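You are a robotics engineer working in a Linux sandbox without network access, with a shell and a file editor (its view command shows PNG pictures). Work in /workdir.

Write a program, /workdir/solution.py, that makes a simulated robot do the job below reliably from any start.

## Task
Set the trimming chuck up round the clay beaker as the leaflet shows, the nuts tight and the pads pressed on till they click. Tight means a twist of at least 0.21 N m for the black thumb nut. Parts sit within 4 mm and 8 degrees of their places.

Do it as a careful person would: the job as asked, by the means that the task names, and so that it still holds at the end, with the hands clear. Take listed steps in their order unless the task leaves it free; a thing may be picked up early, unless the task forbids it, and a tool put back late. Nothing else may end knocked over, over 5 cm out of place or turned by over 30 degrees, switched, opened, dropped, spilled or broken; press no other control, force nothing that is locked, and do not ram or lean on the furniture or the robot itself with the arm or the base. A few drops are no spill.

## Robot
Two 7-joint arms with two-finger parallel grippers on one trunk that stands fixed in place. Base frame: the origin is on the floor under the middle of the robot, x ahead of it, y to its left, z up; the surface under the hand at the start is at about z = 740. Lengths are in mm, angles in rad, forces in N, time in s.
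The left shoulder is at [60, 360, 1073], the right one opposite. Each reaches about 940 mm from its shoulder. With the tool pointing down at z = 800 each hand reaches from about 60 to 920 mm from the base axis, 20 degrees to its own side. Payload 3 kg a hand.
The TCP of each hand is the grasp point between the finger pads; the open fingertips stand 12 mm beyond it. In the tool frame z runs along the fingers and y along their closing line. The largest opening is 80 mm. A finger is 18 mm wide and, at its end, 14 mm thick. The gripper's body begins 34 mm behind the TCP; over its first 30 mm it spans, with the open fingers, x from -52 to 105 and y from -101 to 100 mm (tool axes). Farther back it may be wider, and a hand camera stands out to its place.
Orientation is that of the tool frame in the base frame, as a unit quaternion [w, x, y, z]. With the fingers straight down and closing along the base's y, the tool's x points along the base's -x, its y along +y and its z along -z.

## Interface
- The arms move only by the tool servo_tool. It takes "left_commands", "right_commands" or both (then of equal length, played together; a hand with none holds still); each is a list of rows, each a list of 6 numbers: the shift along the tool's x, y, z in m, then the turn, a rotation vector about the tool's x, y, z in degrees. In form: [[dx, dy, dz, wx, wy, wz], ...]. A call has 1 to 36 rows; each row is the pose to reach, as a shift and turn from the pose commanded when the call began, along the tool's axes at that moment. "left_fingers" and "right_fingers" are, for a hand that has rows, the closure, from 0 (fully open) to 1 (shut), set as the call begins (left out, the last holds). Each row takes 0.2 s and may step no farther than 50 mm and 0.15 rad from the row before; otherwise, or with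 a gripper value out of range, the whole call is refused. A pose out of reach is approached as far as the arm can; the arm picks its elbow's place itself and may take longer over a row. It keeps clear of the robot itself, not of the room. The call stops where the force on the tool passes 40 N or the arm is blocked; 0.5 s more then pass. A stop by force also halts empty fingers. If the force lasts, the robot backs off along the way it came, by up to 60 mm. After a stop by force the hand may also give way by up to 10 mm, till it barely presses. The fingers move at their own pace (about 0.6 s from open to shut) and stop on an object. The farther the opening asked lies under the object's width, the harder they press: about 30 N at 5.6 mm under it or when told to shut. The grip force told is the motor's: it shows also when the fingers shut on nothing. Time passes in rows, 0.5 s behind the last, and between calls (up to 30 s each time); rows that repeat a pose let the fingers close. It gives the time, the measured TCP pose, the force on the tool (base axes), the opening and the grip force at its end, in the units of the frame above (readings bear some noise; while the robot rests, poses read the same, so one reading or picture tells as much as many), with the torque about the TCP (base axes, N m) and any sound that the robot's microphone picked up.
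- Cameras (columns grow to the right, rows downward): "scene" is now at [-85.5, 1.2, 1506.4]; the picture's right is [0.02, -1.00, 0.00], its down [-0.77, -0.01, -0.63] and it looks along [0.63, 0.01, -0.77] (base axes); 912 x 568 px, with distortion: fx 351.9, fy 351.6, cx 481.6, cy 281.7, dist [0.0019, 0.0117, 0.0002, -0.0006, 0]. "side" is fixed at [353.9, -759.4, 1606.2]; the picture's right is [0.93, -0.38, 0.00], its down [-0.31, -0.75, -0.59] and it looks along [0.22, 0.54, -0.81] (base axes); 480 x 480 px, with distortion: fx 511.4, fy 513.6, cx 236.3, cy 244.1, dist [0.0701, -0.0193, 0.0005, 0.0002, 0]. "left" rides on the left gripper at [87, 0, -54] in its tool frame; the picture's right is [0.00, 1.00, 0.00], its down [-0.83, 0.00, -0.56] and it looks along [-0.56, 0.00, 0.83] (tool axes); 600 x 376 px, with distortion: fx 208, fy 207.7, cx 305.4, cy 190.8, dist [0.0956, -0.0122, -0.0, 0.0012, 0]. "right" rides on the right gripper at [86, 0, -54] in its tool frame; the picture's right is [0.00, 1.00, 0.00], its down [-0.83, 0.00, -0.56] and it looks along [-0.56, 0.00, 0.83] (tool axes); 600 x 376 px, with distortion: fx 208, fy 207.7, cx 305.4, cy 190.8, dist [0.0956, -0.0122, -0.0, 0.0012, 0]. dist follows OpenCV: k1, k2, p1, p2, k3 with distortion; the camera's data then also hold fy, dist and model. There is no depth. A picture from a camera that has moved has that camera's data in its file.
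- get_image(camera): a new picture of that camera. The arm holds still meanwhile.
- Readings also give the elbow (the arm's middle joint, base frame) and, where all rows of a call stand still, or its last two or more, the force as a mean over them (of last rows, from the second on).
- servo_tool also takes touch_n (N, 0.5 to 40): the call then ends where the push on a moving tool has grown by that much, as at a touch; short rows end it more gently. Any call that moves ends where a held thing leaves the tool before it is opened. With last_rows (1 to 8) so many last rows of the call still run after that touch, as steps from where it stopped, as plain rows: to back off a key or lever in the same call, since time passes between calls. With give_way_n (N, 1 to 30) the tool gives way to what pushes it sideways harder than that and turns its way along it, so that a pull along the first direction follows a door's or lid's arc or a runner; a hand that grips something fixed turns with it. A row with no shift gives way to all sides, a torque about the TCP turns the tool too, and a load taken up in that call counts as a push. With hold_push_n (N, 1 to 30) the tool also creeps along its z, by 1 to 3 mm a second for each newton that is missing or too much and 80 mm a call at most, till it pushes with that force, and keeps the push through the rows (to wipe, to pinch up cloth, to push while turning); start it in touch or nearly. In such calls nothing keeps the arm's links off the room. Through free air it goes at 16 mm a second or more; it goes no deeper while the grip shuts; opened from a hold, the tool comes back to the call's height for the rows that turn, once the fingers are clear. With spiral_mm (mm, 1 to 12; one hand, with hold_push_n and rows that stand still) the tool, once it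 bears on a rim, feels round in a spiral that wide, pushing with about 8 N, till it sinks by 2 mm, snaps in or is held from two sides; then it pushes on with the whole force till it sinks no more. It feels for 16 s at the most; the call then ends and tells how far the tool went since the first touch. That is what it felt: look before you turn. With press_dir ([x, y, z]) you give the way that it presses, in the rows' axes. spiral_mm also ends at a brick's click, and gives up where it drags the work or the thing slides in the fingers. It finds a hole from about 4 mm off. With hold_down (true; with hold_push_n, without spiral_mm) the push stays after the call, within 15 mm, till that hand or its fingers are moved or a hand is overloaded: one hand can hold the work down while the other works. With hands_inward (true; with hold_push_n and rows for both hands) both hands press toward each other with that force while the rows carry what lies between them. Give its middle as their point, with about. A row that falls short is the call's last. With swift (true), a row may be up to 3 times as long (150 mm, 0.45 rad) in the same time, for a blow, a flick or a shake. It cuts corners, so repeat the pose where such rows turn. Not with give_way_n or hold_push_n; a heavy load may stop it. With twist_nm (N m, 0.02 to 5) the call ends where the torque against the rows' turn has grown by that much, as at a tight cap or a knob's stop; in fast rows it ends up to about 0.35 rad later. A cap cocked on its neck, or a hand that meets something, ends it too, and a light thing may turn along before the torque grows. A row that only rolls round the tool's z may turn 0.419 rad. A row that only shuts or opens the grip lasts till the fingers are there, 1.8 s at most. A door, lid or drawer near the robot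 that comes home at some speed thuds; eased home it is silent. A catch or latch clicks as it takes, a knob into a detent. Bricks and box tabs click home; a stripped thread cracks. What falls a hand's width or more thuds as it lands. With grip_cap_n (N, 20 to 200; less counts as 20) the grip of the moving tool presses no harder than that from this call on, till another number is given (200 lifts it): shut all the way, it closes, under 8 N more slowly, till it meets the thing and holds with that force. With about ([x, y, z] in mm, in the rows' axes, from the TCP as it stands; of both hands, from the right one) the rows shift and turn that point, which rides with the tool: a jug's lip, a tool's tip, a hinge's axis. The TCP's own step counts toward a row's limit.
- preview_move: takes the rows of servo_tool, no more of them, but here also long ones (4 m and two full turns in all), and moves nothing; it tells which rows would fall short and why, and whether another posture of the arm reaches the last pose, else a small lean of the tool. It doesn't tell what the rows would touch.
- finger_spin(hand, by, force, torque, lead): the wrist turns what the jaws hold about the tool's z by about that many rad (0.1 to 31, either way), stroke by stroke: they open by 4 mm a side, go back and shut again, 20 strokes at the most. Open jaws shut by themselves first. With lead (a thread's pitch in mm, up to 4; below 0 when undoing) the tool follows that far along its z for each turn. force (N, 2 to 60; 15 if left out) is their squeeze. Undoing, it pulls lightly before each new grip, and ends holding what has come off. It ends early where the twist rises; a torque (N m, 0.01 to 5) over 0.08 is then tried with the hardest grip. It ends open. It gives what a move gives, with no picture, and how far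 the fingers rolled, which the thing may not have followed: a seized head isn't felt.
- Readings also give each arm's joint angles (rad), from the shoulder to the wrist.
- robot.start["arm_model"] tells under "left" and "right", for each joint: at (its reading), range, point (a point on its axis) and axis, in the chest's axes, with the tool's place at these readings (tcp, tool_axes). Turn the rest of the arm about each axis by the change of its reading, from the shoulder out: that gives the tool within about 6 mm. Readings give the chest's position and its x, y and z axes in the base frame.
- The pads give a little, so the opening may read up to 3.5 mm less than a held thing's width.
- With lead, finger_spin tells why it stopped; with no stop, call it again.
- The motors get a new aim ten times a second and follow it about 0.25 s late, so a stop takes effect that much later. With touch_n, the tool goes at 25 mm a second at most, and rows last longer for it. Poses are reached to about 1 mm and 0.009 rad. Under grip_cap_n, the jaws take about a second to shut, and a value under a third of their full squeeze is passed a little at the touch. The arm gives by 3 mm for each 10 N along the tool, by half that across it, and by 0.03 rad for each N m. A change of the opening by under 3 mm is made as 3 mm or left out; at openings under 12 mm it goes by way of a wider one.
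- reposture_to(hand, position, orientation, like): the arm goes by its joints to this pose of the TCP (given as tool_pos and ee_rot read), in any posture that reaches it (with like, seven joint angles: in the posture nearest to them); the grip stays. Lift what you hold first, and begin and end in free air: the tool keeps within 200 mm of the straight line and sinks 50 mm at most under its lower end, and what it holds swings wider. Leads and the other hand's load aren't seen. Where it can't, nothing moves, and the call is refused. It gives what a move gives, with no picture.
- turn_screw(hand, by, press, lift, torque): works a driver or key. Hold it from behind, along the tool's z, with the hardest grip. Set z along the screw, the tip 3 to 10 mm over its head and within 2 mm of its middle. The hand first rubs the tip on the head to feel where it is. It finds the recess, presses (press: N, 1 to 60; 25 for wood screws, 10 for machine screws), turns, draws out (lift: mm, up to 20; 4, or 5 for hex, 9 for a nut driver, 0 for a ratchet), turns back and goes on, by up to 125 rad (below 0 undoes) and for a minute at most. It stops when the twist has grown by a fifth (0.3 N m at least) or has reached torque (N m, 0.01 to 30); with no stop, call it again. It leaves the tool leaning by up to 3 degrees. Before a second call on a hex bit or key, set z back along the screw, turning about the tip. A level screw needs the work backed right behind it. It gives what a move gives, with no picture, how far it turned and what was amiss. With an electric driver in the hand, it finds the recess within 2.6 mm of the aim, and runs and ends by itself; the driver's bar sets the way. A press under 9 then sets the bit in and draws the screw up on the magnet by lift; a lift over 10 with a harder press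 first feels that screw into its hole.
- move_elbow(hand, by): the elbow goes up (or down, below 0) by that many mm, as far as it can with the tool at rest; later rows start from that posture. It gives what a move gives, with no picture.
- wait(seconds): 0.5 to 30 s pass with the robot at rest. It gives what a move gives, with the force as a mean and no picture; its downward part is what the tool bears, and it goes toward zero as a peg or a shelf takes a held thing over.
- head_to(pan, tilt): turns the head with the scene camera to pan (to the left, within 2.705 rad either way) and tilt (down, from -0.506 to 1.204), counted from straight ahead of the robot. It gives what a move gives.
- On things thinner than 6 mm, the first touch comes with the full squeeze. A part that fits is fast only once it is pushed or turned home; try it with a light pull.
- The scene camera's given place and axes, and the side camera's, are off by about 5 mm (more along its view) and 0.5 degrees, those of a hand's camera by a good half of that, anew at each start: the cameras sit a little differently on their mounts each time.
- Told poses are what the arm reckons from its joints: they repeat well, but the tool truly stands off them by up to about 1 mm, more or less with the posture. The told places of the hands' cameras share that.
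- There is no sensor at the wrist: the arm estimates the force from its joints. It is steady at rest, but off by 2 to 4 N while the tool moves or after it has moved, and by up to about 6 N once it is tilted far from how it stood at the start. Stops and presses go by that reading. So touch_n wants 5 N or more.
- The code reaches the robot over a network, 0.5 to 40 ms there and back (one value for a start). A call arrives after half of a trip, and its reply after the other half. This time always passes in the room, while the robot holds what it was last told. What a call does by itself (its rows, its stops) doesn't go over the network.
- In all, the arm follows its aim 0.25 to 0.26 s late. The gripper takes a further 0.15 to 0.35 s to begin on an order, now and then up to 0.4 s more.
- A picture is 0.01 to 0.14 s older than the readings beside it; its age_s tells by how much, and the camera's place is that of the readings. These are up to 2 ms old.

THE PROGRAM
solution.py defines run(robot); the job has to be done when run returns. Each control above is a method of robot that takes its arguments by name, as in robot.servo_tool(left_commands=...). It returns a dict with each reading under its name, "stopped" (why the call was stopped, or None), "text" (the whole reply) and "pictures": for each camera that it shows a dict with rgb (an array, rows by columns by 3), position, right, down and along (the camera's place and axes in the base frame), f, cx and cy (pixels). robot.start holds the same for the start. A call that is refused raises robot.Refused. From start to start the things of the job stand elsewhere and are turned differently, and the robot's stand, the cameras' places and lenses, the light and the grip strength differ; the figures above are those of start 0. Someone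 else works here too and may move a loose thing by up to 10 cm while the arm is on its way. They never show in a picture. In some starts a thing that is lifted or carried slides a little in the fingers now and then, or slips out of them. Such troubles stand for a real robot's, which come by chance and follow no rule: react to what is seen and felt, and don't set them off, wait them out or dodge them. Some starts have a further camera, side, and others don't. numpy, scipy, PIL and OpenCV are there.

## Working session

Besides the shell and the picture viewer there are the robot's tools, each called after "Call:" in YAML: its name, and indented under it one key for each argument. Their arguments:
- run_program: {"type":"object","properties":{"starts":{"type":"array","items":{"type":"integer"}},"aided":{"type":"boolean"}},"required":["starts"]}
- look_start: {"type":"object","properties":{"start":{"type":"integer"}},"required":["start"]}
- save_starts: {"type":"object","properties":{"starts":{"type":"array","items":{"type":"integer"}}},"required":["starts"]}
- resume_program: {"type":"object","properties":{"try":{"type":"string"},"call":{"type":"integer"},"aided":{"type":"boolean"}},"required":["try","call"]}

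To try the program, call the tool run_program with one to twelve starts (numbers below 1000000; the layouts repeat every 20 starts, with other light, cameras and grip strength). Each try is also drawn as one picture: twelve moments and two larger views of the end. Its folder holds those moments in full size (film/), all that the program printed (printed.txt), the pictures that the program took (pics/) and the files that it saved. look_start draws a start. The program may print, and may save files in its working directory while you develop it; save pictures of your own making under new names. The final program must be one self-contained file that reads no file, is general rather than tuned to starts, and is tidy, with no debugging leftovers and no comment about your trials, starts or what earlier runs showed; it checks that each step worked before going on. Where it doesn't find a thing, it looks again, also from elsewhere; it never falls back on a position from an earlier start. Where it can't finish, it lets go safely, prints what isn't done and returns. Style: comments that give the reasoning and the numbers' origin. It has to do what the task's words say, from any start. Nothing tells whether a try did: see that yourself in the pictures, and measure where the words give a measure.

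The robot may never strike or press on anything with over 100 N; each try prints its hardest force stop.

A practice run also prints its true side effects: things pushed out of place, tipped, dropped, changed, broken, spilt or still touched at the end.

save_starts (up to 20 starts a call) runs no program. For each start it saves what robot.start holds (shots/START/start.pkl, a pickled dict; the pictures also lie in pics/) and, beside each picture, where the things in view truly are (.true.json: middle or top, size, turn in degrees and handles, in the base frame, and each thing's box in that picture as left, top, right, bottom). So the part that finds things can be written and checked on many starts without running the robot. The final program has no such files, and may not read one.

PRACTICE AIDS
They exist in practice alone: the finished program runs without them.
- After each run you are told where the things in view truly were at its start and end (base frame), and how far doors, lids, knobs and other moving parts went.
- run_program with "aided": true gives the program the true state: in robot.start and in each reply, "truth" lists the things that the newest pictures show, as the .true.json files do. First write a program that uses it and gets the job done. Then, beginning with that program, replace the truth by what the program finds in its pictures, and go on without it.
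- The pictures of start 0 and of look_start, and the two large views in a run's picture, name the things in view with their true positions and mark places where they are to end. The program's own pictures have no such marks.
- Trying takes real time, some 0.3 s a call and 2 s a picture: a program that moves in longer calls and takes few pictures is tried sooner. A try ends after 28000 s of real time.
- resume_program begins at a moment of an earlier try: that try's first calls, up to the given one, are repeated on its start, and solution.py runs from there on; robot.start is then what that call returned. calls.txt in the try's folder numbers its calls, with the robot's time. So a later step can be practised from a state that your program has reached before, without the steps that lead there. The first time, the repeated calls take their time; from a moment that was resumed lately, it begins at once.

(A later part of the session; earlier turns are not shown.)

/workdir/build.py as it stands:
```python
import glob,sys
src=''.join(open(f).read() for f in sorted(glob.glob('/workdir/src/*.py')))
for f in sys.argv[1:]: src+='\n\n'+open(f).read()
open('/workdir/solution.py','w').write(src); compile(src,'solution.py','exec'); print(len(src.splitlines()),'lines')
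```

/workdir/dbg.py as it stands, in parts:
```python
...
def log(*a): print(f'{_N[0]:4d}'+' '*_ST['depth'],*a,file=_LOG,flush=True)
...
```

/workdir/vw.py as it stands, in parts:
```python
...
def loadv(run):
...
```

```bash
cd /workdir && cat > tmp/fs.py <<'E'
import glob,re,collections
G=collections.Counter(); R=collections.defaultdict(list)
for f in sorted(glob.glob('runs/0*/log.txt')):
    if int(f[5:8])<15: continue
    ctx=''
    for l in open(f):
        m=re.match(r'\s*\d+\s+> (take|put|tighten|press_pad|inspect|take_stock|confirm|calibrate)\b ?(?:left |right )?([a-z ]*)',l)
        if m: ctx=m.group(1)+' '+m.group(2).replace(' at ','').strip()
        kind='grip' if 'grip_cap' in l else 'spiral' if 'spiral' in l else 'push' if 'hold_push' in l else 'touch' if 'touch_n' in l else 'move'
        if kind=='grip' and ctx.startswith('take'): G[ctx]+=1
        m=re.search(r'limit at (\d+) N',l)
        if m and '. servo' in l: R[ctx,kind].append(f"{m.group(1)}({f[6:8]}/{f.split('start')[1].split('/')[0]})")
for k,v in sorted(R.items()): print(k,*v)
print(G)
E
./py tmp/fs.py
```

```text
('inspect jaw', 'move') 59(28/120)
('inspect post', 'move') 281(32/169) 69(32/169) 45(32/169) 55(32/169) 70(32/169)
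('put jaw', 'move') 40(29/152)
('put pad', 'move') 43(25/103) 42(25/103) 40(27/107) 44(29/156) 42(29/156) 43(29/156)
('put post', 'move') 53(27/113)
('put washer', 'push') 40(26/104) 40(34/99)
('put washer', 'touch') 44(32/165)
('take pad', 'grip') 40(18/26) 40(24/54) 40(24/57) 40(25/103) 40(26/109) 40(30/68) 40(32/163) 40(32/171) 40(34/183) 60(34/95)
('take post', 'move') 51(27/100) 45(27/100) 49(27/100) 47(27/100) 48(27/100) 50(27/100) 50(27/100) 53(27/100) 51(27/100) 51(27/100) 51(27/100) 51(27/100) 53(27/100) 48(27/100) 51(27/100) 53(27/100) 51(27/100) 48(27/100) 43(28/132) 44(28/132)
('take washer', 'move') 53(23/28) 52(23/28) 40(23/28) 76(23/38) 57(23/38) 52(23/38)
('tighten thumb nut', 'grip') 40(15/6) 40(24/40) 40(29/149) 40(29/150) 40(32/163)
Counter({'take jaw': 444, 'take thumb nut': 434, 'take post': 417, 'take washer': 393, 'take pad': 372, 'take cone': 155, 'take cork mat': 134, 'take beaker': 129, 'take spinner': 106})
```

```bash
cd /workdir && W=140 sh lg 034_start183 1124 1141 all | tail -14; cat > tmp/padstop.py <<'E'
import glob,re
for f in sorted(glob.glob('runs/0*/log.txt')):
    L=open(f).read().split('\n'); t=None
    for i,l in enumerate(L):
        if '> take ' in l: t=l
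        if t and ' pad at' in t and 'grip_cap' in l and 'limit at' in l:
            w=[m.group(1) for x in L[i:i+12] if (m:=re.search(r' w([\d.]+) ',x))]
            z=[m.group(1) for x in L[i-2:i+1] if (m:=re.search(r'([\d.]+) *\] F',x))]
            print(f[5:18],t.split('take')[1].split(' to ')[0],z,w[:6])
E
./py tmp/padstop.py; grep -h "slipped" runs/0{18,24,30,31,33,34}_*/printed.txt | sort | uniq -c
```

```text
1132    . servo r 2 t1877 [ 701.6 -358.7  783.9] F [ 0.1 -0.2  0.8] Tz-0.08 w35.0 y89.92  
1133    . servo r 6 t1879 [ 701.5 -358.3  755.9] F [-0.9 -1.3  0.1] Tz0.09 w35.0 y89.92 {'touch_n': 9} 
1134    . servo r 2 t1880 [ 701.6 -359.5  755.8] F [-0.8 -0.6 -1.4] Tz0.09 w35.0 y89.84  
1135    . servo r 1 t1881 [ 701.7 -359.4  757.6] F [ 0.2 -0.3  1. ] Tz0.05 w19.5 y89.84 {'grip_cap_n': 200, 'right_fingers': 1.0} ['stopped 
1136    . servo r 1 t1882 [ 701.7 -359.4  757.6] F [ 0.2 -0.3  0.9] Tz0.06 w19.5 y89.84 {'grip_cap_n': 200, 'right_fingers': 1.0} 
1137    . servo r 5 t1883 [ 701.9 -359.4  783.1] F [-0.9 -1.3 -2. ] Tz-0.28 w19.5 y89.84  
1137   > put right pad@[708.6  23.9 836.1] 
1138    . servo r 5 t1885 [ 701.4 -359.6  892.4] F [ 0.9 -0.1 -1.4] Tz-0.06 w19.5 y89.84  
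1139    . servo r 10 t1887 [707.3 -30.9 893.7] F [-0.4 -1.8 -0.3] Tz-0.03 w0.0 y85.70  ['stopped in row 9 (right hand): the held thing left 
1140    . wait r 0 t1889 [707.2 -31.2 893.9] F [ 0.2 -0.8 -0.5] Tz-0.03 w0.0 y85.79 {'seconds': 1.5} 
1140    !! Slipped('the pad slipped out of the fingers')
1140   !! Slipped('the pad slipped out of the fingers')
1140  > take_stock
1141   . servo r 7 t1891 [674.6  25.  927.1] F [-0.5 -1.5 -1. ] Tz-0.10 w80.0 y89.84 {'right_fingers': 0.0} 
018_start26/l  right pad at [563.7 -29.  765.1] cost 1.5 lean 0 b 0 open 35 ['768.', '768.2', '769.9'] ['20.0', '20.0', '20.0', '19.7', '19.7', '19.7']
024_start54/l  left pad at [520.2  26.2 795. ] cost 0.5 lean 0 b 0 open 35 ['798.2', '798.3', '800.'] ['20.4', '20.4', '20.4', '20.2', '20.2', '20.2']
024_start57/l  right pad at [ 657.  -356.3  765.1] cost 1.6 lean 0 b 0 open 35 ['768.3', '768.1', '768.3'] ['20.0', '20.0', '20.0', '20.0', '20.0', '20.0']
025_start103/  left pad at [ 505.9 -102.7  765.1] cost 1.6 lean 0 b 0 open 35 ['768.6', '767.5', '769.3'] ['19.8', '19.8', '19.8', '19.8', '19.8', '19.8']
026_start109/  right pad at [ 625.1 -326.4  765. ] cost 0.9 lean 0 b 0 open 35 ['767.8', '767.8', '770.4'] ['19.4', '19.4', '19.4', '19.4', '19.4', '19.4']
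030_start68/l  right pad at [ 640.2 -317.6  753.1] cost 0.7 lean 0 b 0 open 35.0 ['756.2', '755.3', '755.7'] ['19.8', '22.4', '22.4', '22.4', '22.4', '22.4']
032_start163/  left pad at [521.1 265.5 765.1] cost 1.3 lean 5 b 5 open 35.0 ['768.5', '768.7', '770.7'] ['19.2', '19.2', '19.2', '19.2', '19.2', '19.2']
032_start171/  left pad at [518.4  76.9 795.1] cost 0.3 lean 0 b 0 open 35.0 ['798.1', '798.', '798.9'] ['19.5', '19.5', '19.5', '19.5', '19.5', '19.5']
034_start183/  right pad at [ 701.3 -358.2  753. ] cost 0.8 lean 0 b 0 open 35.0 ['755.9', '755.8', '757.6'] ['19.5', '19.5', '19.5', '19.5', '0.0', '0.0']
034_start95/l  right pad at [ 502.  -242.3  765.1] cost 1.4 lean 5 b 5 open 35.0 ['768.', '769.', '770.3'] ['19.0', '18.6', '18.6', '18.6', '18.6', '18.6']
      3 Trying again: the beaker slipped out of the fingers.
      1 Trying again: the cone slipped out of the fingers.
      2 Trying again: the cork mat slipped out of the fingers.
      9 Trying again: the jaw slipped out of the fingers.
      2 Trying again: the pad slipped out of the fingers.
      3 Trying again: the post slipped out of the fingers.
      2 Trying again: the spinner slipped out of the fingers.
      4 Trying again: the thumb nut slipped out of the fingers.
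      1 Trying again: the washer slipped out of the fingers.
```

```bash
cd /workdir && ./py build.py dbg.py slip.py
```

```text
2304 lines
```

Call:
run_program:
  starts: [169,165,200,202,204,205,207,210,213,215,216,218]
  aided: true

```text
start 169: the program ran to its end; ended at 2476 s after 1434 calls; force stops 1, the hardest at 40 N; side effects: none; picture: runs/035_start169/film.png
truly, at the start (base frame, mm): chuck plate middle [515.0, 25.0, 789.0], turned -90.0 degrees; chuck jaw middle [484.0, 226.0, 761.0], turned -9.0 degrees; nylon washer middle [530.0, -145.0, 766.0], turned -90.0 degrees; steel chuck post middle [605.0, -165.0, 787.0], turned -90.0 degrees; chuck jaw middle [603.0, 273.0, 761.0], turned 27.0 degrees; nylon washer middle [530.0, -195.0, 766.0], turned -90.0 degrees; steel chuck post middle [605.0, -220.0, 787.0], turned -90.0 degrees; chuck jaw middle [464.0, 392.0, 761.0], turned -165.0 degrees; nylon washer middle [530.0, -245.0, 766.0], turned -90.0 degrees; steel chuck post middle [605.0, -275.0, 787.0], turned -90.0 degrees; cork mat middle [328.0, 183.0, 756.0], turned -141.0 degrees; wooden centring cone middle [544.0, 418.0, 759.0], turned -172.0 degrees; upturned clay beaker middle [340.0, 300.0, 796.0], turned 59.0 degrees; brass trimming spinner middle [365.0, -24.0, 762.0], turned 171.0 degrees; black thumb nut middle [455.0, -145.0, 760.0], turned 90.0 degrees; rubber pad middle [380.0, -145.0, 765.0], turned 90.0 degrees
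truly, at the end (base frame, mm): chuck plate middle [515.0, 26.0, 789.0], turned -91.0 degrees; chuck jaw middle [480.0, 89.0, 791.0], turned 119.0 degrees; nylon washer middle [468.0, 109.0, 802.0], turned -90.0 degrees; steel chuck post middle [494.0, 64.0, 817.0], turned -90.0 degrees; chuck jaw middle [587.0, 26.0, 791.0], turned -1.0 degrees; nylon washer middle [467.0, -54.0, 802.0], turned -90.0 degrees; steel chuck post middle [493.0, -10.0, 817.0], turned -102.0 degrees; chuck jaw middle [478.0, -35.0, 791.0], turned -121.0 degrees; nylon washer middle [609.0, 25.0, 802.0], turned -91.0 degrees; steel chuck post middle [558.0, 26.0, 817.0], turned -110.0 degrees; cork mat middle [515.0, 27.0, 788.0], turned 160.0 degrees; wooden centring cone middle [514.0, 26.0, 813.0], turned -178.0 degrees; upturned clay beaker middle [515.0, 27.0, 838.0], turned 104.0 degrees; brass trimming spinner middle [516.0, 26.0, 886.0], turned 170.0 degrees; black thumb nut middle [609.0, 25.0, 812.0], turned 60.0 degrees; rubber pad middle [494.0, 64.0, 849.0], turned 83.0 degrees
Trying again: the cork mat is not plainly in its place.
Trying again: the jaw slipped out of the fingers.
Trying again: the thumb nut is not plainly in its place.
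Trying again: the post is not plainly in its place.
Trying again: injected pad.
The chuck is set up.
calls [1434, 215] cpu 293

start 165: the program ran to its end; ended at 2912 s after 1655 calls; force stops 0; side effects: none; picture: runs/035_start165/film.png
truly, at the start (base frame, mm): chuck plate middle [515.0, -25.0, 789.0], turned -90.0 degrees; chuck jaw middle [586.0, 152.0, 761.0], turned 10.0 degrees; nylon washer middle [530.0, -195.0, 766.0], turned -90.0 degrees; steel chuck post middle [605.0, -215.0, 787.0], turned -90.0 degrees; chuck jaw middle [624.0, 231.0, 761.0], turned 103.0 degrees; nylon washer middle [530.0, -245.0, 766.0], turned -90.0 degrees; steel chuck post middle [605.0, -270.0, 787.0], turned -90.0 degrees; chuck jaw middle [538.0, 395.0, 749.0], turned 3.0 degrees; nylon washer middle [530.0, -295.0, 766.0], turned -90.0 degrees; steel chuck post middle [605.0, -325.0, 787.0], turned -90.0 degrees; cork mat middle [385.0, 155.0, 758.0], turned -90.0 degrees; wooden centring cone middle [616.0, 328.0, 771.0], turned -168.0 degrees; upturned clay beaker middle [416.0, 396.0, 784.0], turned 43.0 degrees; brass trimming spinner middle [370.0, 60.0, 762.0], turned -90.0 degrees; black thumb nut middle [422.0, -174.0, 760.0], turned 90.0 degrees; rubber pad middle [469.0, -175.0, 765.0], turned -138.0 degrees
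truly, at the end (base frame, mm): chuck plate middle [515.0, -25.0, 789.0], turned -91.0 degrees; chuck jaw middle [587.0, -26.0, 791.0], turned -1.0 degrees; nylon washer middle [467.0, -105.0, 802.0], turned -31.0 degrees; steel chuck post middle [494.0, -60.0, 817.0], turned -111.0 degrees; chuck jaw middle [481.0, 38.0, 791.0], turned 119.0 degrees; nylon washer middle [469.0, 58.0, 802.0], turned -92.0 degrees; steel chuck post middle [495.0, 13.0, 817.0], turned -89.0 degrees; chuck jaw middle [478.0, -85.0, 791.0], turned -121.0 degrees; nylon washer middle [609.0, -26.0, 802.0], turned -92.0 degrees; steel chuck post middle [559.0, -26.0, 817.0], turned -93.0 degrees; cork mat middle [515.0, -25.0, 788.0], turned -102.0 degrees; wooden centring cone middle [515.0, -25.0, 813.0], turned -170.0 degrees; upturned clay beaker middle [514.0, -25.0, 838.0], turned 42.0 degrees; brass trimming spinner middle [515.0, -25.0, 886.0], turned -91.0 degrees; black thumb nut middle [469.0, 57.0, 812.0], turned 72.0 degrees; rubber pad middle [494.0, -60.0, 849.0], turned -91.0 degrees
Trying again: injected cork mat.
Trying again: the cork mat is not where it was.
Trying again: injected washer.
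Trying again: the post is not plainly in its place.
Trying again: injected post.
Trying again: injected post.
Trying again: injected pad.
The pad has not clicked, so its post is turned over.
Trying again: injected pad.
Trying again: the pad is not plainly in its place.
The chuck is set up.
calls [1655, 248] cpu 452

start 200: the program ran to its end; ended at 3721 s after 2092 calls; force stops 1, the hardest at 40 N; side effects: none; picture: runs/035_start200/film.png
truly, at the start (base frame, mm): chuck plate middle [565.0, -75.0, 789.0], turned -90.0 degrees; chuck jaw middle [548.0, 126.0, 761.0], turned 54.0 degrees; nylon washer middle [580.0, -245.0, 766.0], turned -90.0 degrees; steel chuck post middle [655.0, -265.0, 787.0], turned -90.0 degrees; chuck jaw middle [571.0, 343.0, 749.0], turned -178.0 degrees; nylon washer middle [580.0, -295.0, 766.0], turned -90.0 degrees; steel chuck post middle [655.0, -320.0, 787.0], turned -90.0 degrees; chuck jaw middle [671.0, 225.0, 761.0], turned -135.0 degrees; nylon washer middle [580.0, -345.0, 766.0], turned -90.0 degrees; steel chuck post middle [655.0, -375.0, 787.0], turned -90.0 degrees; cork mat middle [435.0, 105.0, 758.0], turned -90.0 degrees; wooden centring cone middle [401.0, 200.0, 771.0], turned 47.0 degrees; upturned clay beaker middle [429.0, 346.0, 768.0], turned -174.0 degrees; brass trimming spinner middle [406.0, 37.0, 762.0], turned 111.0 degrees; black thumb nut middle [534.0, -256.0, 760.0], turned 126.0 degrees; rubber pad middle [417.0, -108.0, 765.0], turned 118.0 degrees
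truly, at the end (base frame, mm): chuck plate middle [566.0, -75.0, 789.0], turned -92.0 degrees; chuck jaw middle [637.0, -77.0, 791.0], turned -2.0 degrees; nylon washer middle [660.0, -77.0, 802.0], turned -92.0 degrees; steel chuck post middle [545.0, -110.0, 817.0], turned -90.0 degrees; chuck jaw middle [533.0, -12.0, 791.0], turned 118.0 degrees; nylon washer middle [517.0, -155.0, 802.0], turned -31.0 degrees; steel chuck post middle [547.0, -37.0, 817.0], turned -94.0 degrees; chuck jaw middle [530.0, -135.0, 791.0], turned -121.0 degrees; nylon washer middle [521.0, 8.0, 802.0], turned -65.0 degrees; steel chuck post middle [608.0, -76.0, 817.0], turned -62.0 degrees; cork mat middle [566.0, -74.0, 788.0], turned -108.0 degrees; wooden centring cone middle [567.0, -74.0, 813.0], turned 52.0 degrees; upturned clay beaker middle [567.0, -74.0, 838.0], turned -117.0 degrees; brass trimming spinner middle [567.0, -74.0, 886.0], turned 110.0 degrees; black thumb nut middle [660.0, -77.0, 812.0], turned 95.0 degrees; rubber pad middle [547.0, -37.0, 849.0], turned -28.0 degrees
Trying again: the cork mat is not plainly in its place.
Trying again: the cone is not where it was.
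Trying again: the jaw is not plainly in its place.
Trying again: injected thumb nut.
Trying again: injected thumb nut.
Trying again: injected pad.
Trying again: the pad does not go home.
Trying again: injected pad.
Trying again: the pad does not go home.
Trying again: the pad does not go home.
Trying again: injected pad.
Trying again: the pad does not go home.
Trying again: the pad does not go home.
The chuck is set up.
calls [2092, 317] cpu 401

start 202: the program ran to its end; ended at 2904 s after 1697 calls; force stops 0; side effects: none; picture: runs/035_start202/film.png
truly, at the start (base frame, mm): chuck plate middle [615.0, 25.0, 789.0], turned -90.0 degrees; chuck jaw middle [751.0, 312.0, 761.0], turned 84.0 degrees; nylon washer middle [630.0, -145.0, 766.0], turned -90.0 degrees; steel chuck post middle [705.0, -165.0, 787.0], turned -90.0 degrees; chuck jaw middle [568.0, 261.0, 761.0], turned 148.0 degrees; nylon washer middle [630.0, -195.0, 766.0], turned -90.0 degrees; steel chuck post middle [705.0, -220.0, 787.0], turned -90.0 degrees; chuck jaw middle [666.0, 350.0, 761.0], turned -20.0 degrees; nylon washer middle [630.0, -245.0, 766.0], turned -90.0 degrees; steel chuck post middle [705.0, -275.0, 787.0], turned -90.0 degrees; cork mat middle [485.0, 205.0, 758.0], turned -90.0 degrees; wooden centring cone middle [537.0, 351.0, 771.0], turned 75.0 degrees; upturned clay beaker middle [454.0, 367.0, 796.0], turned 21.0 degrees; brass trimming spinner middle [455.0, 71.0, 762.0], turned -105.0 degrees; black thumb nut middle [574.0, -147.0, 760.0], turned 169.0 degrees; rubber pad middle [480.0, -145.0, 765.0], turned 90.0 degrees
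truly, at the end (base frame, mm): chuck plate middle [615.0, 25.0, 789.0], turned -91.0 degrees; chuck jaw middle [579.0, -37.0, 791.0], turned -121.0 degrees; nylon washer middle [567.0, -56.0, 802.0], turned -31.0 degrees; steel chuck post middle [594.0, -12.0, 817.0], turned 7.0 degrees; chuck jaw middle [581.0, 89.0, 791.0], turned 119.0 degrees; nylon washer middle [709.0, 24.0, 802.0], turned -91.0 degrees; steel chuck post middle [658.0, 25.0, 817.0], turned -92.0 degrees; chuck jaw middle [687.0, 24.0, 791.0], turned -2.0 degrees; nylon washer middle [570.0, 108.0, 802.0], turned -151.0 degrees; steel chuck post middle [595.0, 63.0, 817.0], turned -93.0 degrees; cork mat middle [616.0, 25.0, 788.0], turned -76.0 degrees; wooden centring cone middle [616.0, 25.0, 813.0], turned 75.0 degrees; upturned clay beaker middle [617.0, 25.0, 838.0], turned 26.0 degrees; brass trimming spinner middle [618.0, 26.0, 886.0], turned -77.0 degrees; black thumb nut middle [709.0, 24.0, 812.0], turned 149.0 degrees; rubber pad middle [595.0, 63.0, 849.0], turned 93.0 degrees
Trying again: injected jaw.
Trying again: injected post.
Trying again: injected post.
Trying again: injected pad.
The pad has not clicked, so its post is turned over.
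Trying again: the post is not plainly in its place.
Trying again: the pad is not plainly in its place.
Trying again: injected spinner.
The chuck is set up.
calls [1697, 253] cpu 547

start 204: the program ran to its end; ended at 2136 s after 1300 calls; force stops 0; side effects: none; picture: runs/035_start204/film.png
truly, at the start (base frame, mm): chuck plate middle [615.0, -25.0, 789.0], turned -90.0 degrees; chuck jaw middle [566.0, 167.0, 761.0], turned 116.0 degrees; nylon washer middle [630.0, -195.0, 766.0], turned -90.0 degrees; steel chuck post middle [705.0, -215.0, 787.0], turned -90.0 degrees; chuck jaw middle [468.0, 325.0, 761.0], turned -99.0 degrees; nylon washer middle [630.0, -245.0, 766.0], turned -90.0 degrees; steel chuck post middle [705.0, -270.0, 787.0], turned -90.0 degrees; chuck jaw middle [608.0, 281.0, 761.0], turned -94.0 degrees; nylon washer middle [630.0, -295.0, 766.0], turned -90.0 degrees; steel chuck post middle [705.0, -325.0, 787.0], turned -90.0 degrees; cork mat middle [485.0, 155.0, 758.0], turned -90.0 degrees; wooden centring cone middle [681.0, 252.0, 771.0], turned -28.0 degrees; upturned clay beaker middle [542.0, 384.0, 784.0], turned -173.0 degrees; brass trimming spinner middle [458.0, 52.0, 762.0], turned 163.0 degrees; black thumb nut middle [555.0, -195.0, 760.0], turned 90.0 degrees; rubber pad middle [480.0, -195.0, 765.0], turned 90.0 degrees
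truly, at the end (base frame, mm): chuck plate middle [616.0, -26.0, 789.0], turned -90.0 degrees; chuck jaw middle [580.0, -88.0, 791.0], turned -120.0 degrees; nylon washer middle [569.0, -107.0, 802.0], turned -90.0 degrees; steel chuck post middle [595.0, -63.0, 817.0], turned -76.0 degrees; chuck jaw middle [580.0, 37.0, 791.0], turned 120.0 degrees; nylon washer middle [569.0, 55.0, 802.0], turned -67.0 degrees; steel chuck post middle [659.0, -26.0, 817.0], turned -90.0 degrees; chuck jaw middle [688.0, -26.0, 791.0], turned 0.0 degrees; nylon washer middle [710.0, -26.0, 802.0], turned -91.0 degrees; steel chuck post middle [594.0, 12.0, 817.0], turned -91.0 degrees; cork mat middle [617.0, -26.0, 788.0], turned -74.0 degrees; upturned clay beaker middle [616.0, -26.0, 838.0], turned -167.0 degrees; brass trimming spinner middle [616.0, -25.0, 886.0], turned 162.0 degrees; black thumb nut middle [569.0, -107.0, 812.0], turned 68.0 degrees; rubber pad middle [595.0, -63.0, 849.0], turned 91.0 degrees; black thumb nut middle [569.0, 56.0, 812.0], turned 30.0 degrees
Trying again: injected jaw.
Trying again: injected washer.
Trying again: injected washer.
Trying again: injected thumb nut.
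Trying again: injected thumb nut.
The chuck is set up.
calls [1300, 192] cpu 154

start 205: the program ran to its end; ended at 2586 s after 1531 calls; force stops 0; side effects: none; picture: runs/035_start205/film.png
truly, at the start (base frame, mm): chuck plate middle [515.0, -25.0, 789.0], turned -90.0 degrees; chuck jaw middle [586.0, 152.0, 761.0], turned 10.0 degrees; nylon washer middle [530.0, -195.0, 766.0], turned -90.0 degrees; steel chuck post middle [605.0, -215.0, 787.0], turned -90.0 degrees; chuck jaw middle [624.0, 231.0, 761.0], turned 103.0 degrees; nylon washer middle [530.0, -245.0, 766.0], turned -90.0 degrees; steel chuck post middle [605.0, -270.0, 787.0], turned -90.0 degrees; chuck jaw middle [538.0, 395.0, 749.0], turned 3.0 degrees; nylon washer middle [530.0, -295.0, 766.0], turned -90.0 degrees; steel chuck post middle [605.0, -325.0, 787.0], turned -90.0 degrees; cork mat middle [385.0, 155.0, 758.0], turned -90.0 degrees; wooden centring cone middle [616.0, 328.0, 771.0], turned -168.0 degrees; upturned clay beaker middle [416.0, 396.0, 784.0], turned 43.0 degrees; brass trimming spinner middle [370.0, 60.0, 762.0], turned -90.0 degrees; black thumb nut middle [422.0, -174.0, 760.0], turned 90.0 degrees; rubber pad middle [469.0, -175.0, 765.0], turned -138.0 degrees
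truly, at the end (base frame, mm): chuck plate middle [515.0, -25.0, 789.0], turned -91.0 degrees; chuck jaw middle [586.0, -27.0, 791.0], turned -1.0 degrees; nylon washer middle [466.0, -106.0, 802.0], turned -31.0 degrees; steel chuck post middle [558.0, -26.0, 817.0], turned -74.0 degrees; chuck jaw middle [481.0, 38.0, 791.0], turned 119.0 degrees; nylon washer middle [469.0, 58.0, 802.0], turned -92.0 degrees; steel chuck post middle [496.0, 12.0, 817.0], turned -89.0 degrees; chuck jaw middle [478.0, -86.0, 791.0], turned -121.0 degrees; nylon washer middle [608.0, -27.0, 802.0], turned -92.0 degrees; steel chuck post middle [493.0, -60.0, 817.0], turned -22.0 degrees; cork mat middle [515.0, -24.0, 788.0], turned -91.0 degrees; wooden centring cone middle [516.0, -25.0, 813.0], turned -172.0 degrees; upturned clay beaker middle [517.0, -26.0, 838.0], turned 37.0 degrees; brass trimming spinner middle [516.0, -27.0, 886.0], turned -94.0 degrees; black thumb nut middle [470.0, 58.0, 812.0], turned 56.0 degrees; rubber pad middle [496.0, 12.0, 849.0], turned -140.0 degrees
Trying again: injected cone.
Trying again: injected jaw.
Trying again: the post is not plainly in its place.
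The pad has not clicked, so its post is turned over.
The chuck is set up.
calls [1531, 186] cpu 331

start 207: the program ran to its end; ended at 3075 s after 1696 calls; force stops 0; side effects: none; picture: runs/035_start207/film.png
truly, at the start (base frame, mm): chuck plate middle [715.0, -75.0, 789.0], turned -90.0 degrees; chuck jaw middle [837.0, 130.0, 761.0], turned 120.0 degrees; nylon washer middle [730.0, -245.0, 766.0], turned -90.0 degrees; steel chuck post middle [805.0, -265.0, 787.0], turned -90.0 degrees; chuck jaw middle [687.0, 340.0, 749.0], turned -174.0 degrees; nylon washer middle [730.0, -295.0, 766.0], turned -90.0 degrees; steel chuck post middle [805.0, -320.0, 787.0], turned -90.0 degrees; chuck jaw middle [554.0, 280.0, 761.0], turned -9.0 degrees; nylon washer middle [730.0, -345.0, 766.0], turned -90.0 degrees; steel chuck post middle [805.0, -375.0, 787.0], turned -90.0 degrees; cork mat middle [585.0, 105.0, 758.0], turned -90.0 degrees; wooden centring cone middle [658.0, 151.0, 771.0], turned 111.0 degrees; upturned clay beaker middle [809.0, 363.0, 769.0], turned 3.0 degrees; brass trimming spinner middle [570.0, 10.0, 762.0], turned -90.0 degrees; black thumb nut middle [619.0, -236.0, 760.0], turned 90.0 degrees; rubber pad middle [640.0, -284.0, 765.0], turned -114.0 degrees
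truly, at the end (base frame, mm): chuck plate middle [714.0, -75.0, 789.0], turned -92.0 degrees; chuck jaw middle [681.0, -11.0, 791.0], turned 118.0 degrees; nylon washer middle [665.0, -155.0, 802.0], turned -65.0 degrees; steel chuck post middle [692.0, -112.0, 817.0], turned 94.0 degrees; chuck jaw middle [676.0, -136.0, 791.0], turned -122.0 degrees; nylon washer middle [670.0, 8.0, 802.0], turned -91.0 degrees; steel chuck post middle [757.0, -75.0, 817.0], turned -75.0 degrees; chuck jaw middle [785.0, -76.0, 791.0], turned -2.0 degrees; nylon washer middle [808.0, -77.0, 802.0], turned -94.0 degrees; steel chuck post middle [695.0, -36.0, 817.0], turned -86.0 degrees; cork mat middle [715.0, -74.0, 788.0], turned -75.0 degrees; wooden centring cone middle [715.0, -75.0, 813.0], turned 117.0 degrees; upturned clay beaker middle [715.0, -76.0, 838.0], turned -85.0 degrees; brass trimming spinner middle [716.0, -76.0, 886.0], turned -92.0 degrees; black thumb nut middle [665.0, -155.0, 812.0], turned 58.0 degrees; rubber pad middle [757.0, -75.0, 849.0], turned -118.0 degrees
Trying again: injected cone.
Trying again: injected washer.
Trying again: the post is not plainly in its place.
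Trying again: the post is not where it was.
Trying again: the post is not where it was.
Trying again: the post is not plainly in its place.
Trying again: it found no way there; nothing moved.
Trying again: injected post.
Trying again: the pad slipped out of the fingers.
Trying again: injected beaker.
Trying again: the spinner is not where it was.
The chuck is set up.
calls [1696, 257] cpu 691

start 210: the program ran to its end; ended at 3561 s after 1912 calls; force stops 0; side effects: none; picture: runs/035_start210/film.png
truly, at the start (base frame, mm): chuck plate middle [665.0, 25.0, 789.0], turned -90.0 degrees; chuck jaw middle [639.0, 233.0, 761.0], turned -3.0 degrees; nylon washer middle [680.0, -145.0, 766.0], turned -90.0 degrees; steel chuck post middle [755.0, -165.0, 787.0], turned -90.0 degrees; chuck jaw middle [692.0, 310.0, 761.0], turned 120.0 degrees; nylon washer middle [680.0, -195.0, 766.0], turned -90.0 degrees; steel chuck post middle [755.0, -220.0, 787.0], turned -90.0 degrees; chuck jaw middle [660.0, 447.0, 749.0], turned 154.0 degrees; nylon washer middle [680.0, -245.0, 766.0], turned -90.0 degrees; steel chuck post middle [755.0, -275.0, 787.0], turned -90.0 degrees; cork mat middle [482.0, 219.0, 757.0], turned -172.0 degrees; wooden centring cone middle [580.0, 326.0, 771.0], turned 81.0 degrees; upturned clay beaker middle [558.0, 460.0, 769.0], turned -178.0 degrees; brass trimming spinner middle [520.0, 110.0, 762.0], turned -90.0 degrees; black thumb nut middle [630.0, -147.0, 760.0], turned -63.0 degrees; rubber pad middle [547.0, -146.0, 765.0], turned 175.0 degrees
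truly, at the end (base frame, mm): chuck plate middle [666.0, 25.0, 789.0], turned -90.0 degrees; chuck jaw middle [737.0, 24.0, 791.0], turned 0.0 degrees; nylon washer middle [620.0, 107.0, 802.0], turned -91.0 degrees; steel chuck post middle [708.0, 24.0, 817.0], turned -121.0 degrees; chuck jaw middle [631.0, 87.0, 791.0], turned 120.0 degrees; nylon washer middle [760.0, 24.0, 802.0], turned -61.0 degrees; steel chuck post middle [645.0, -11.0, 817.0], turned -14.0 degrees; chuck jaw middle [630.0, -36.0, 791.0], turned -120.0 degrees; nylon washer middle [618.0, -56.0, 802.0], turned -30.0 degrees; steel chuck post middle [646.0, 61.0, 817.0], turned 111.0 degrees; cork mat middle [666.0, 24.0, 788.0], turned -147.0 degrees; wooden centring cone middle [666.0, 24.0, 813.0], turned 81.0 degrees; upturned clay beaker middle [666.0, 25.0, 838.0], turned -2.0 degrees; brass trimming spinner middle [519.0, 227.0, 762.0], turned -90.0 degrees; black thumb nut middle [760.0, 24.0, 812.0], turned -91.0 degrees; rubber pad middle [708.0, 24.0, 849.0], turned 177.0 degrees
Trying again: injected cone.
Trying again: the jaw is not plainly in its place.
Trying again: the jaw is not where it was.
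Trying again: the post is not plainly in its place.
Trying again: the post is not plainly in its place.
The pad has not clicked, so its post is turned over.
Trying again: injected post.
Trying again: injected post.
Trying again: the beaker is not plainly in its place.
Not finished: no beaker is to be found. Fitted so far: {'cork mat': 1, 'cone': 1, 'jaw': 3, 'washer': 3, 'thumb nut': 3, 'post': 3, 'pad': 3}.
calls [1912, 316] cpu 945

start 213: the program ran to its end; ended at 2324 s after 1375 calls; force stops 0; side effects: none; picture: runs/035_start213/film.png
truly, at the start (base frame, mm): chuck plate middle [615.0, -75.0, 789.0], turned -90.0 degrees; chuck jaw middle [760.0, 113.0, 760.0], turned 109.0 degrees; nylon washer middle [630.0, -245.0, 766.0], turned -90.0 degrees; steel chuck post middle [705.0, -265.0, 787.0], turned -90.0 degrees; chuck jaw middle [662.0, 175.0, 761.0], turned -180.0 degrees; nylon washer middle [630.0, -295.0, 766.0], turned -90.0 degrees; steel chuck post middle [705.0, -320.0, 787.0], turned -90.0 degrees; chuck jaw middle [655.0, 274.0, 761.0], turned -42.0 degrees; nylon washer middle [630.0, -345.0, 766.0], turned -90.0 degrees; steel chuck post middle [705.0, -375.0, 787.0], turned -90.0 degrees; cork mat middle [428.0, -172.0, 756.0], turned 180.0 degrees; wooden centring cone middle [455.0, 213.0, 771.0], turned -95.0 degrees; upturned clay beaker middle [524.0, 380.0, 768.0], turned 178.0 degrees; brass trimming spinner middle [462.0, 35.0, 762.0], turned 156.0 degrees; black thumb nut middle [555.0, -245.0, 760.0], turned 90.0 degrees; rubber pad middle [512.0, -242.0, 765.0], turned 118.0 degrees
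truly, at the end (base frame, mm): chuck plate middle [615.0, -75.0, 789.0], turned -91.0 degrees; chuck jaw middle [579.0, -137.0, 791.0], turned -121.0 degrees; nylon washer middle [567.0, -157.0, 802.0], turned -15.0 degrees; steel chuck post middle [658.0, -75.0, 817.0], turned -74.0 degrees; chuck jaw middle [580.0, -13.0, 791.0], turned 119.0 degrees; nylon washer middle [709.0, -76.0, 802.0], turned -91.0 degrees; steel chuck post middle [594.0, -112.0, 817.0], turned -20.0 degrees; chuck jaw middle [687.0, -76.0, 791.0], turned 0.0 degrees; nylon washer middle [570.0, 6.0, 802.0], turned -151.0 degrees; steel chuck post middle [594.0, -38.0, 817.0], turned -60.0 degrees; cork mat middle [615.0, -75.0, 788.0], turned -151.0 degrees; wooden centring cone middle [615.0, -75.0, 813.0], turned -93.0 degrees; upturned clay beaker middle [614.0, -76.0, 838.0], turned -113.0 degrees; brass trimming spinner middle [615.0, -75.0, 886.0], turned 155.0 degrees; black thumb nut middle [569.0, 7.0, 812.0], turned 59.0 degrees; rubber pad middle [594.0, -38.0, 849.0], turned 117.0 degrees
Trying again: the jaw is not plainly in its place.
Trying again: injected post.
Trying again: injected post.
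Trying again: injected beaker.
The chuck is set up.
calls [1375, 185] cpu 309

start 215: the program ran to its end; ended at 3588 s after 1989 calls; force stops 0; side effects: none; picture: runs/035_start215/film.png
truly, at the start (base frame, mm): chuck plate middle [615.0, -75.0, 789.0], turned -90.0 degrees; chuck jaw middle [623.0, 105.0, 761.0], turned -34.0 degrees; nylon washer middle [630.0, -245.0, 766.0], turned -90.0 degrees; steel chuck post middle [705.0, -265.0, 787.0], turned -90.0 degrees; chuck jaw middle [642.0, 332.0, 755.0], turned -53.0 degrees; nylon washer middle [630.0, -295.0, 766.0], turned -90.0 degrees; steel chuck post middle [705.0, -320.0, 787.0], turned -90.0 degrees; chuck jaw middle [705.0, 184.0, 761.0], turned 1.0 degrees; nylon washer middle [630.0, -345.0, 766.0], turned -90.0 degrees; steel chuck post middle [705.0, -375.0, 787.0], turned -90.0 degrees; cork mat middle [485.0, 105.0, 758.0], turned -90.0 degrees; wooden centring cone middle [497.0, 176.0, 771.0], turned 104.0 degrees; upturned clay beaker middle [507.0, 326.0, 784.0], turned 96.0 degrees; brass trimming spinner middle [456.0, -35.0, 762.0], turned 38.0 degrees; black thumb nut middle [551.0, -282.0, 760.0], turned 67.0 degrees; rubber pad middle [502.0, -242.0, 765.0], turned 111.0 degrees
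truly, at the end (base frame, mm): chuck plate middle [616.0, -74.0, 789.0], turned -90.0 degrees; chuck jaw middle [580.0, -136.0, 791.0], turned -120.0 degrees; nylon washer middle [710.0, -75.0, 802.0], turned -90.0 degrees; steel chuck post middle [658.0, -74.0, 817.0], turned -78.0 degrees; chuck jaw middle [581.0, -13.0, 791.0], turned 120.0 degrees; nylon washer middle [568.0, -155.0, 802.0], turned -15.0 degrees; steel chuck post middle [595.0, -111.0, 817.0], turned -97.0 degrees; chuck jaw middle [687.0, -75.0, 791.0], turned 0.0 degrees; nylon washer middle [569.0, 7.0, 802.0], turned -91.0 degrees; steel chuck post middle [596.0, -37.0, 817.0], turned -71.0 degrees; cork mat middle [616.0, -74.0, 788.0], turned -107.0 degrees; wooden centring cone middle [615.0, -74.0, 813.0], turned 104.0 degrees; upturned clay beaker middle [616.0, -73.0, 838.0], turned 138.0 degrees; brass trimming spinner middle [616.0, -73.0, 886.0], turned 37.0 degrees; black thumb nut middle [570.0, 8.0, 812.0], turned 39.0 degrees; rubber pad middle [658.0, -74.0, 849.0], turned 115.0 degrees
Trying again: injected cork mat.
Trying again: the jaw slipped out of the fingers.
Trying again: injected jaw.
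Trying again: the post is not plainly in its place.
Trying again: the post is not where it was.
Trying again: the post is not where it was.
Trying again: injected pad.
Trying again: the pad does not go home.
Trying again: injected pad.
Trying again: the pad does not go home.
Trying again: the pad does not go home.
The pad has not clicked, so its post is turned over.
Trying again: injected pad.
The chuck is set up.
calls [1989, 309] cpu 430

start 216: the program ran to its end; ended at 2908 s after 1823 calls; force stops 0; side effects: chuck spinner on the floor; picture: runs/035_start216/film.png
truly, at the start (base frame, mm): chuck plate middle [565.0, -75.0, 789.0], turned -90.0 degrees; chuck jaw middle [684.0, 107.0, 761.0], turned 174.0 degrees; nylon washer middle [580.0, -245.0, 766.0], turned -90.0 degrees; steel chuck post middle [655.0, -265.0, 787.0], turned -90.0 degrees; chuck jaw middle [649.0, 270.0, 761.0], turned 75.0 degrees; nylon washer middle [580.0, -295.0, 766.0], turned -90.0 degrees; steel chuck post middle [655.0, -320.0, 787.0], turned -90.0 degrees; chuck jaw middle [492.0, 343.0, 749.0], turned -44.0 degrees; nylon washer middle [580.0, -345.0, 766.0], turned -90.0 degrees; steel chuck post middle [655.0, -375.0, 787.0], turned -90.0 degrees; cork mat middle [382.0, 77.0, 757.0], turned 169.0 degrees; wooden centring cone middle [398.0, 293.0, 771.0], turned -93.0 degrees; upturned clay beaker middle [443.0, 166.0, 796.0], turned -127.0 degrees; brass trimming spinner middle [413.0, -82.0, 762.0], turned -32.0 degrees; black thumb nut middle [518.0, -249.0, 760.0], turned 106.0 degrees; rubber pad middle [453.0, -242.0, 765.0], turned -152.0 degrees
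truly, at the end (base frame, mm): chuck plate middle [566.0, -75.0, 789.0], turned -91.0 degrees; chuck jaw middle [638.0, -76.0, 791.0], turned -1.0 degrees; nylon washer middle [521.0, 8.0, 802.0], turned -136.0 degrees; steel chuck post middle [609.0, -75.0, 817.0], turned -93.0 degrees; chuck jaw middle [529.0, -137.0, 791.0], turned -121.0 degrees; nylon washer middle [518.0, -155.0, 802.0], turned -47.0 degrees; steel chuck post middle [545.0, -112.0, 817.0], turned 76.0 degrees; chuck jaw middle [532.0, -12.0, 791.0], turned 119.0 degrees; nylon washer middle [660.0, -77.0, 802.0], turned -91.0 degrees; steel chuck post middle [546.0, -38.0, 817.0], turned -95.0 degrees; cork mat middle [567.0, -75.0, 788.0], turned 148.0 degrees; wooden centring cone middle [567.0, -76.0, 813.0], turned -93.0 degrees; upturned clay beaker middle [567.0, -74.0, 838.0], turned -122.0 degrees; brass trimming spinner middle [263.0, 143.0, 10.0], turned -153.0 degrees; black thumb nut middle [521.0, 7.0, 812.0], turned 77.0 degrees; rubber pad middle [609.0, -75.0, 849.0], turned -64.0 degrees
Trying again: injected jaw.
Trying again: the jaw is not plainly in its place.
Trying again: the fingers did not get round the jaw.
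Trying again: the fingers did not get round the jaw.
Trying again: the fingers did not get round the jaw.
Trying again: the thumb nut slipped out of the fingers.
Trying again: injected thumb nut.
Trying again: injected post.
Trying again: the spinner slipped out of the fingers.
Not finished: no spinner is to be found. Fitted so far: {'cork mat': 1, 'cone': 1, 'jaw': 3, 'washer': 3, 'thumb nut': 3, 'post': 3, 'pad': 3, 'beaker': 1}.
calls [1823, 271] cpu 285

start 218: the program ran to its end; ended at 4400 s after 2523 calls; force stops 1, the hardest at 40 N; side effects: none; picture: runs/035_start218/film.png
truly, at the start (base frame, mm): chuck plate middle [565.0, 75.0, 789.0], turned -90.0 degrees; chuck jaw middle [612.0, 255.0, 761.0], turned -180.0 degrees; nylon washer middle [580.0, -95.0, 766.0], turned -90.0 degrees; steel chuck post middle [655.0, -115.0, 787.0], turned -90.0 degrees; chuck jaw middle [505.0, 477.0, 756.0], turned -81.0 degrees; nylon washer middle [580.0, -145.0, 766.0], turned -90.0 degrees; steel chuck post middle [655.0, -170.0, 787.0], turned -90.0 degrees; chuck jaw middle [665.0, 397.0, 761.0], turned -112.0 degrees; nylon washer middle [580.0, -195.0, 766.0], turned -90.0 degrees; steel chuck post middle [655.0, -225.0, 787.0], turned -90.0 degrees; cork mat middle [399.0, 48.0, 758.0], turned -86.0 degrees; wooden centring cone middle [409.0, 463.0, 766.0], turned 164.0 degrees; upturned clay beaker middle [522.0, 365.0, 796.0], turned 162.0 degrees; brass trimming spinner middle [409.0, 191.0, 762.0], turned 48.0 degrees; black thumb nut middle [505.0, -95.0, 760.0], turned 90.0 degrees; rubber pad middle [411.0, -21.0, 765.0], turned 168.0 degrees
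truly, at the end (base frame, mm): chuck plate middle [567.0, 77.0, 789.0], turned -90.0 degrees; chuck jaw middle [532.0, 15.0, 791.0], turned -120.0 degrees; nylon washer middle [412.0, 219.0, 763.0], turned 137.0 degrees; steel chuck post middle [547.0, 113.0, 817.0], turned -47.0 degrees; chuck jaw middle [531.0, 138.0, 791.0], turned 121.0 degrees; nylon washer middle [520.0, -4.0, 802.0], turned -28.0 degrees; steel chuck post middle [609.0, 78.0, 817.0], turned -90.0 degrees; chuck jaw middle [638.0, 77.0, 791.0], turned 0.0 degrees; nylon washer middle [519.0, 158.0, 802.0], turned -101.0 degrees; steel chuck post middle [546.0, 40.0, 817.0], turned -88.0 degrees; cork mat middle [567.0, 77.0, 788.0], turned -115.0 degrees; wooden centring cone middle [566.0, 77.0, 813.0], turned 105.0 degrees; upturned clay beaker middle [567.0, 78.0, 838.0], turned 161.0 degrees; brass trimming spinner middle [567.0, 77.0, 886.0], turned 65.0 degrees; black thumb nut middle [661.0, 77.0, 812.0], turned 91.0 degrees; rubber pad middle [546.0, 40.0, 849.0], turned 167.0 degrees
Trying again: the jaw slipped out of the fingers.
Trying again: injected jaw.
Trying again: the jaw slipped out of the fingers.
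Trying again: the jaw is not plainly in its place.
Trying again: the washer is not plainly in its place.
Trying again: the washer slipped out of the fingers.
Trying again: the fingers did not get round the washer.
Trying again: the fingers did not get round the washer.
Trying again: the washer is not where it was.
Trying again: the fingers did not get round the washer.
Trying again: the fingers did not get round the washer.
Trying again: the fingers did not get round the washer.
Trying again: the washer is not where it was.
Trying again: injected post.
Trying again: injected pad.
The pad has not clicked, so its post is turned over.
Trying again: the post is not plainly in its place.
Trying again: injected spinner.
The chuck is set up.
calls [2523, 453] cpu 752
```

```bash
cd /workdir; grep -n "confirm.*beaker" runs/035_start210/log.txt | cut -c1-100; n=$(grep "confirm.*beaker" runs/035_start210/log.txt | head -1 | cut -c1-4); W=130 sh lg 035_start210 $n 2000 | head -24; echo; grep -n "washer" runs/035_start218/log.txt | grep -v "take \|last look\|Mishap\|> inspect" | tail -22 | cut -c1-130
```

```text
2191:1687  > confirm left beaker@[665.3  25.6 794.2] False
1687   = False
1687  > confirm left beaker@[665.3  25.6 794.2] False
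1689   > inspect beaker[666.8  26.4 837.9] t0 beaker[667.5  28.8 840.6] t1 beaker[667.   26.8 844.6] t0 beaker[666.7  26.2 848.4] 
1695    = 0.00 beaker[666.8  26.4 837.9] t0 0.66@794 0.52@797 0.38@801 0.27@804
1695   !! Mishap('the beaker is not plainly in its place')
1695  !! Mishap('the beaker is not plainly in its place')
1695 > take_stock
1739  > inspect beaker[664.8  26.6 838. ] t1
1746   = 0.00 beaker[664.8  26.6 838. ] t1
1772  > inspect beaker[661.6  48.5 857.8] t90
1778   = 0.13 beaker[661.6  48.5 857.8] t90
1798  > inspect beaker[1036.9 -493.   784.1] t0
1798   = 0 beaker[1036.9 -493.   784.1] t0
1798  = True
1798 > move_toward beaker@[665.2  25.4 793.9]
1798  > take_stock
1823   > inspect beaker[ 916.3 -584.7  768.4] t89
1832    = 0.05 beaker[ 916.3 -584.7  768.4] t89
1853   > inspect beaker[664.9  26.4 838.2] t1
1861    = 0.00 beaker[664.9  26.4 838.2] t1
1886   > inspect beaker[655.2  42.8 860.8] t93
1892    = 0.11 beaker[655.2  42.8 860.8] t93
1911   > inspect beaker[1021.3 -530.5  768.8] t91
1911    = 0 beaker[1021.3 -530.5  768.8] t91

1518:1195   = 0.26 washer[ 814.8 -587.1  746.8] t37
1560:1233   = 0.34 washer[571.5  52.1 794.4] t3
1596:1265   = 0.43 washer[594.   72.8 791.4] t69
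1598:1265 > move_toward washer@[517.5 157.4 800. ]
1613:1276    = 0.42 washer[592.9  72.2 803.9] t73
1618:1276 > move_toward washer@[517.5 157.4 800. ]
1636:1290    = 0.61 washer[592.6  73.  803.8] t70
1661:1310   = 0.54 washer[590.9  71.5 809.4] t70
1663:1310 > move_toward washer@[517.5 157.4 800. ]
1682:1325    = 0.32 washer[589.9  71.6 808.9] t65
1705:1343   = 0.21 washer[589.9  71.6 808.9] t70
1742:1376   = 0.33 washer[664.8  83.7 802.7] t7
1782:1412   = 0.37 washer[661.3  72.  813.2] t68
1784:1412 > move_toward washer@[517.5 157.  799.9]
1812:1433   = 0.33 washer[660.9  72.6 813.6] t71
1814:1433 > move_toward washer@[517.5 157.  799.9]
1829:1444    = 0.38 washer[660.4  78.9 804.4] t16
1834:1444 > move_toward washer@[517.5 157.  799.9]
1849:1456  > put left washer@[517.5 157.  799.9] 
1870:1471  > confirm left washer@[517.5 157.4 800.2] True
1874:1473   = washer[517.1 157.7 801.6] t0 0.71@800 0.68@802 0.44@806 0.17@810
1875:1473  = washer[517.1 157.7 801.6] t0
```

```bash
cd /workdir && cat > tmp/padlog.py <<'E'
from vw import *
import re
for run in sys.argv[1:]:
    E=loadv(run); print(run); on=False
    for l in open(f'runs/{run}/log.txt'):
        if 'injected pad' in l: on=True
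        if not on: continue
        n=int(l[:4]) if l[:4].strip().isdigit() else 0
        m=re.search(r'= ([\d.]+) pad\[(.*?)\] t(\d+)',l)
        if m:
            p=np.array(m.group(2).split(),float); e=E[max(k for k in E if k<=n)]
            t=[(x['tilt']) for x in e['truth'] or [] if 'pad' in x['name'] and np.linalg.norm(x['centre']-p)<12]
            print(' ',n,'seen',m.group(1),p.round(),'t'+m.group(3),'truth',t)
        elif '> take' in l and ' pad ' in l: print(' ',n,'take',l.split('cost')[1].strip()[:70])
        elif '!!' in l and l[4:].startswith('  !!'): print(' ',l.strip()[:60])
        elif 'confirm' in l and 'pad' in l: print(' ',n,'confirm')
E
./py tmp/padlog.py 035_start200 035_start215 | cut -c1-100
```

```text
035_start200
  1362 seen 0.74 [ 445. -144.  765.] t0 truth [180]
  1362 take 2.1 lean 0 b 0 open 35.0 to [ 545.7 -110.4  836.9]
  1446 seen 0.76 [504. 123. 765.] t180 truth [180]
  1446 take 10.7 lean 47 b 45 open 35.0 to [ 545.  -110.5  837.1]
  1496 seen 0.79 [ 413. -317.  763.] t90 truth []
  1496 take 11.1 lean 55 b 35 open 35.0 to [ 545.2 -110.2  836.5]
  1520 confirm
  1530 take 0.7 lean 40 b 140 open 35.0 to [499.8 124.9 778.2]
  1558 seen 0.75 [500. 125. 765.] t0 truth [180]
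  1558 take 1.5 lean 0 b 0 open 35.0 to [546.8 -37.4 837.5]
  1641 seen 0.75 [499. 124. 765.] t0 truth [180]
  1641 take 1.5 lean 0 b 0 open 35.0 to [547.4 -37.7 837. ]
  1739 seen 0.76 [499. 122. 765.] t0 truth [180]
  1739 take 1.5 lean 0 b 0 open 35.0 to [547.3 -37.6 836.8]
  1791 seen 0.76 [514.  73. 765.] t0 truth [180]
  1791 take 1.5 lean 5 b 5 open 35.0 to [547.5 -36.7 836.9]
  1883 seen 0.76 [500. 124. 765.] t0 truth [180]
  1883 take 1.5 lean 0 b 0 open 35.0 to [547.8 -37.4 836.5]
  1966 seen 0.76 [510. 140. 764.] t90 truth [90]
  1966 take 2.9 lean 10 b 80 open 35.0 to [471.5 -71.9 782. ]
  2003 seen 0.76 [472. -70. 795.] t0 truth [0]
  2003 take 0.6 lean 0 b 0 open 35.0 to [547.3 -36.9 837. ]
  2023 confirm
035_start215
  1245 seen 0.74 [ 665. -252.  765.] t0 truth []
  1245 take 0.8 lean 0 b 0 open 35.0 to [656.4 -74.2 836.5]
  1334 seen 0.80 [508. 125. 765.] t0 truth []
  1334 take 1.4 lean 5 b 5 open 35.0 to [655.7 -75.5 837.4]
  1386 seen 0.84 [ 505. -242.  765.] t0 truth [0]
  1386 take 1.3 lean 5 b 5 open 35.0 to [654.7 -74.6 836.7]
  1408 confirm
  1419 take 1.5 lean 0 b 0 open 35.0 to [595.  -38.9 836.9]
  1512 seen 0.78 [507. 127. 765.] t0 truth []
  1512 take 1.5 lean 0 b 0 open 35.0 to [595.9 -37.8 836.9]
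  1597 seen 0.79 [516. 115. 763.] t91 truth []
  1597 take 1.7 lean 0 b 0 open 35.0 to [596.  -38.1 837.2]
  1622 confirm
  1633 take 2.8 lean 11 b 80 open 35.0 to [521.2 -73.5 782. ]
  1673 seen 0.75 [522. -74. 795.] t0 truth []
  1673 take 0.5 lean 0 b 0 open 35.0 to [ 594.5 -111.2  837.2]
  1693 confirm
  1716 take 1.3 lean 0 b 0 open 35.0 to [510.4 165.2 752. ]
  1742 seen 0.05 [510. 165. 765.] t0 truth []
  1842 seen 0.82 [538.  70. 765.] t0 truth []
  1842 take 1.2 lean 0 b 0 open 35.0 to [ 594.  -111.   836.4]
  1894 seen 0.81 [546.  42. 765.] t0 truth []
  1894 take 4.5 lean 25 b 25 open 35.0 to [ 593.9 -110.6  836.4]
  1920 confirm
```

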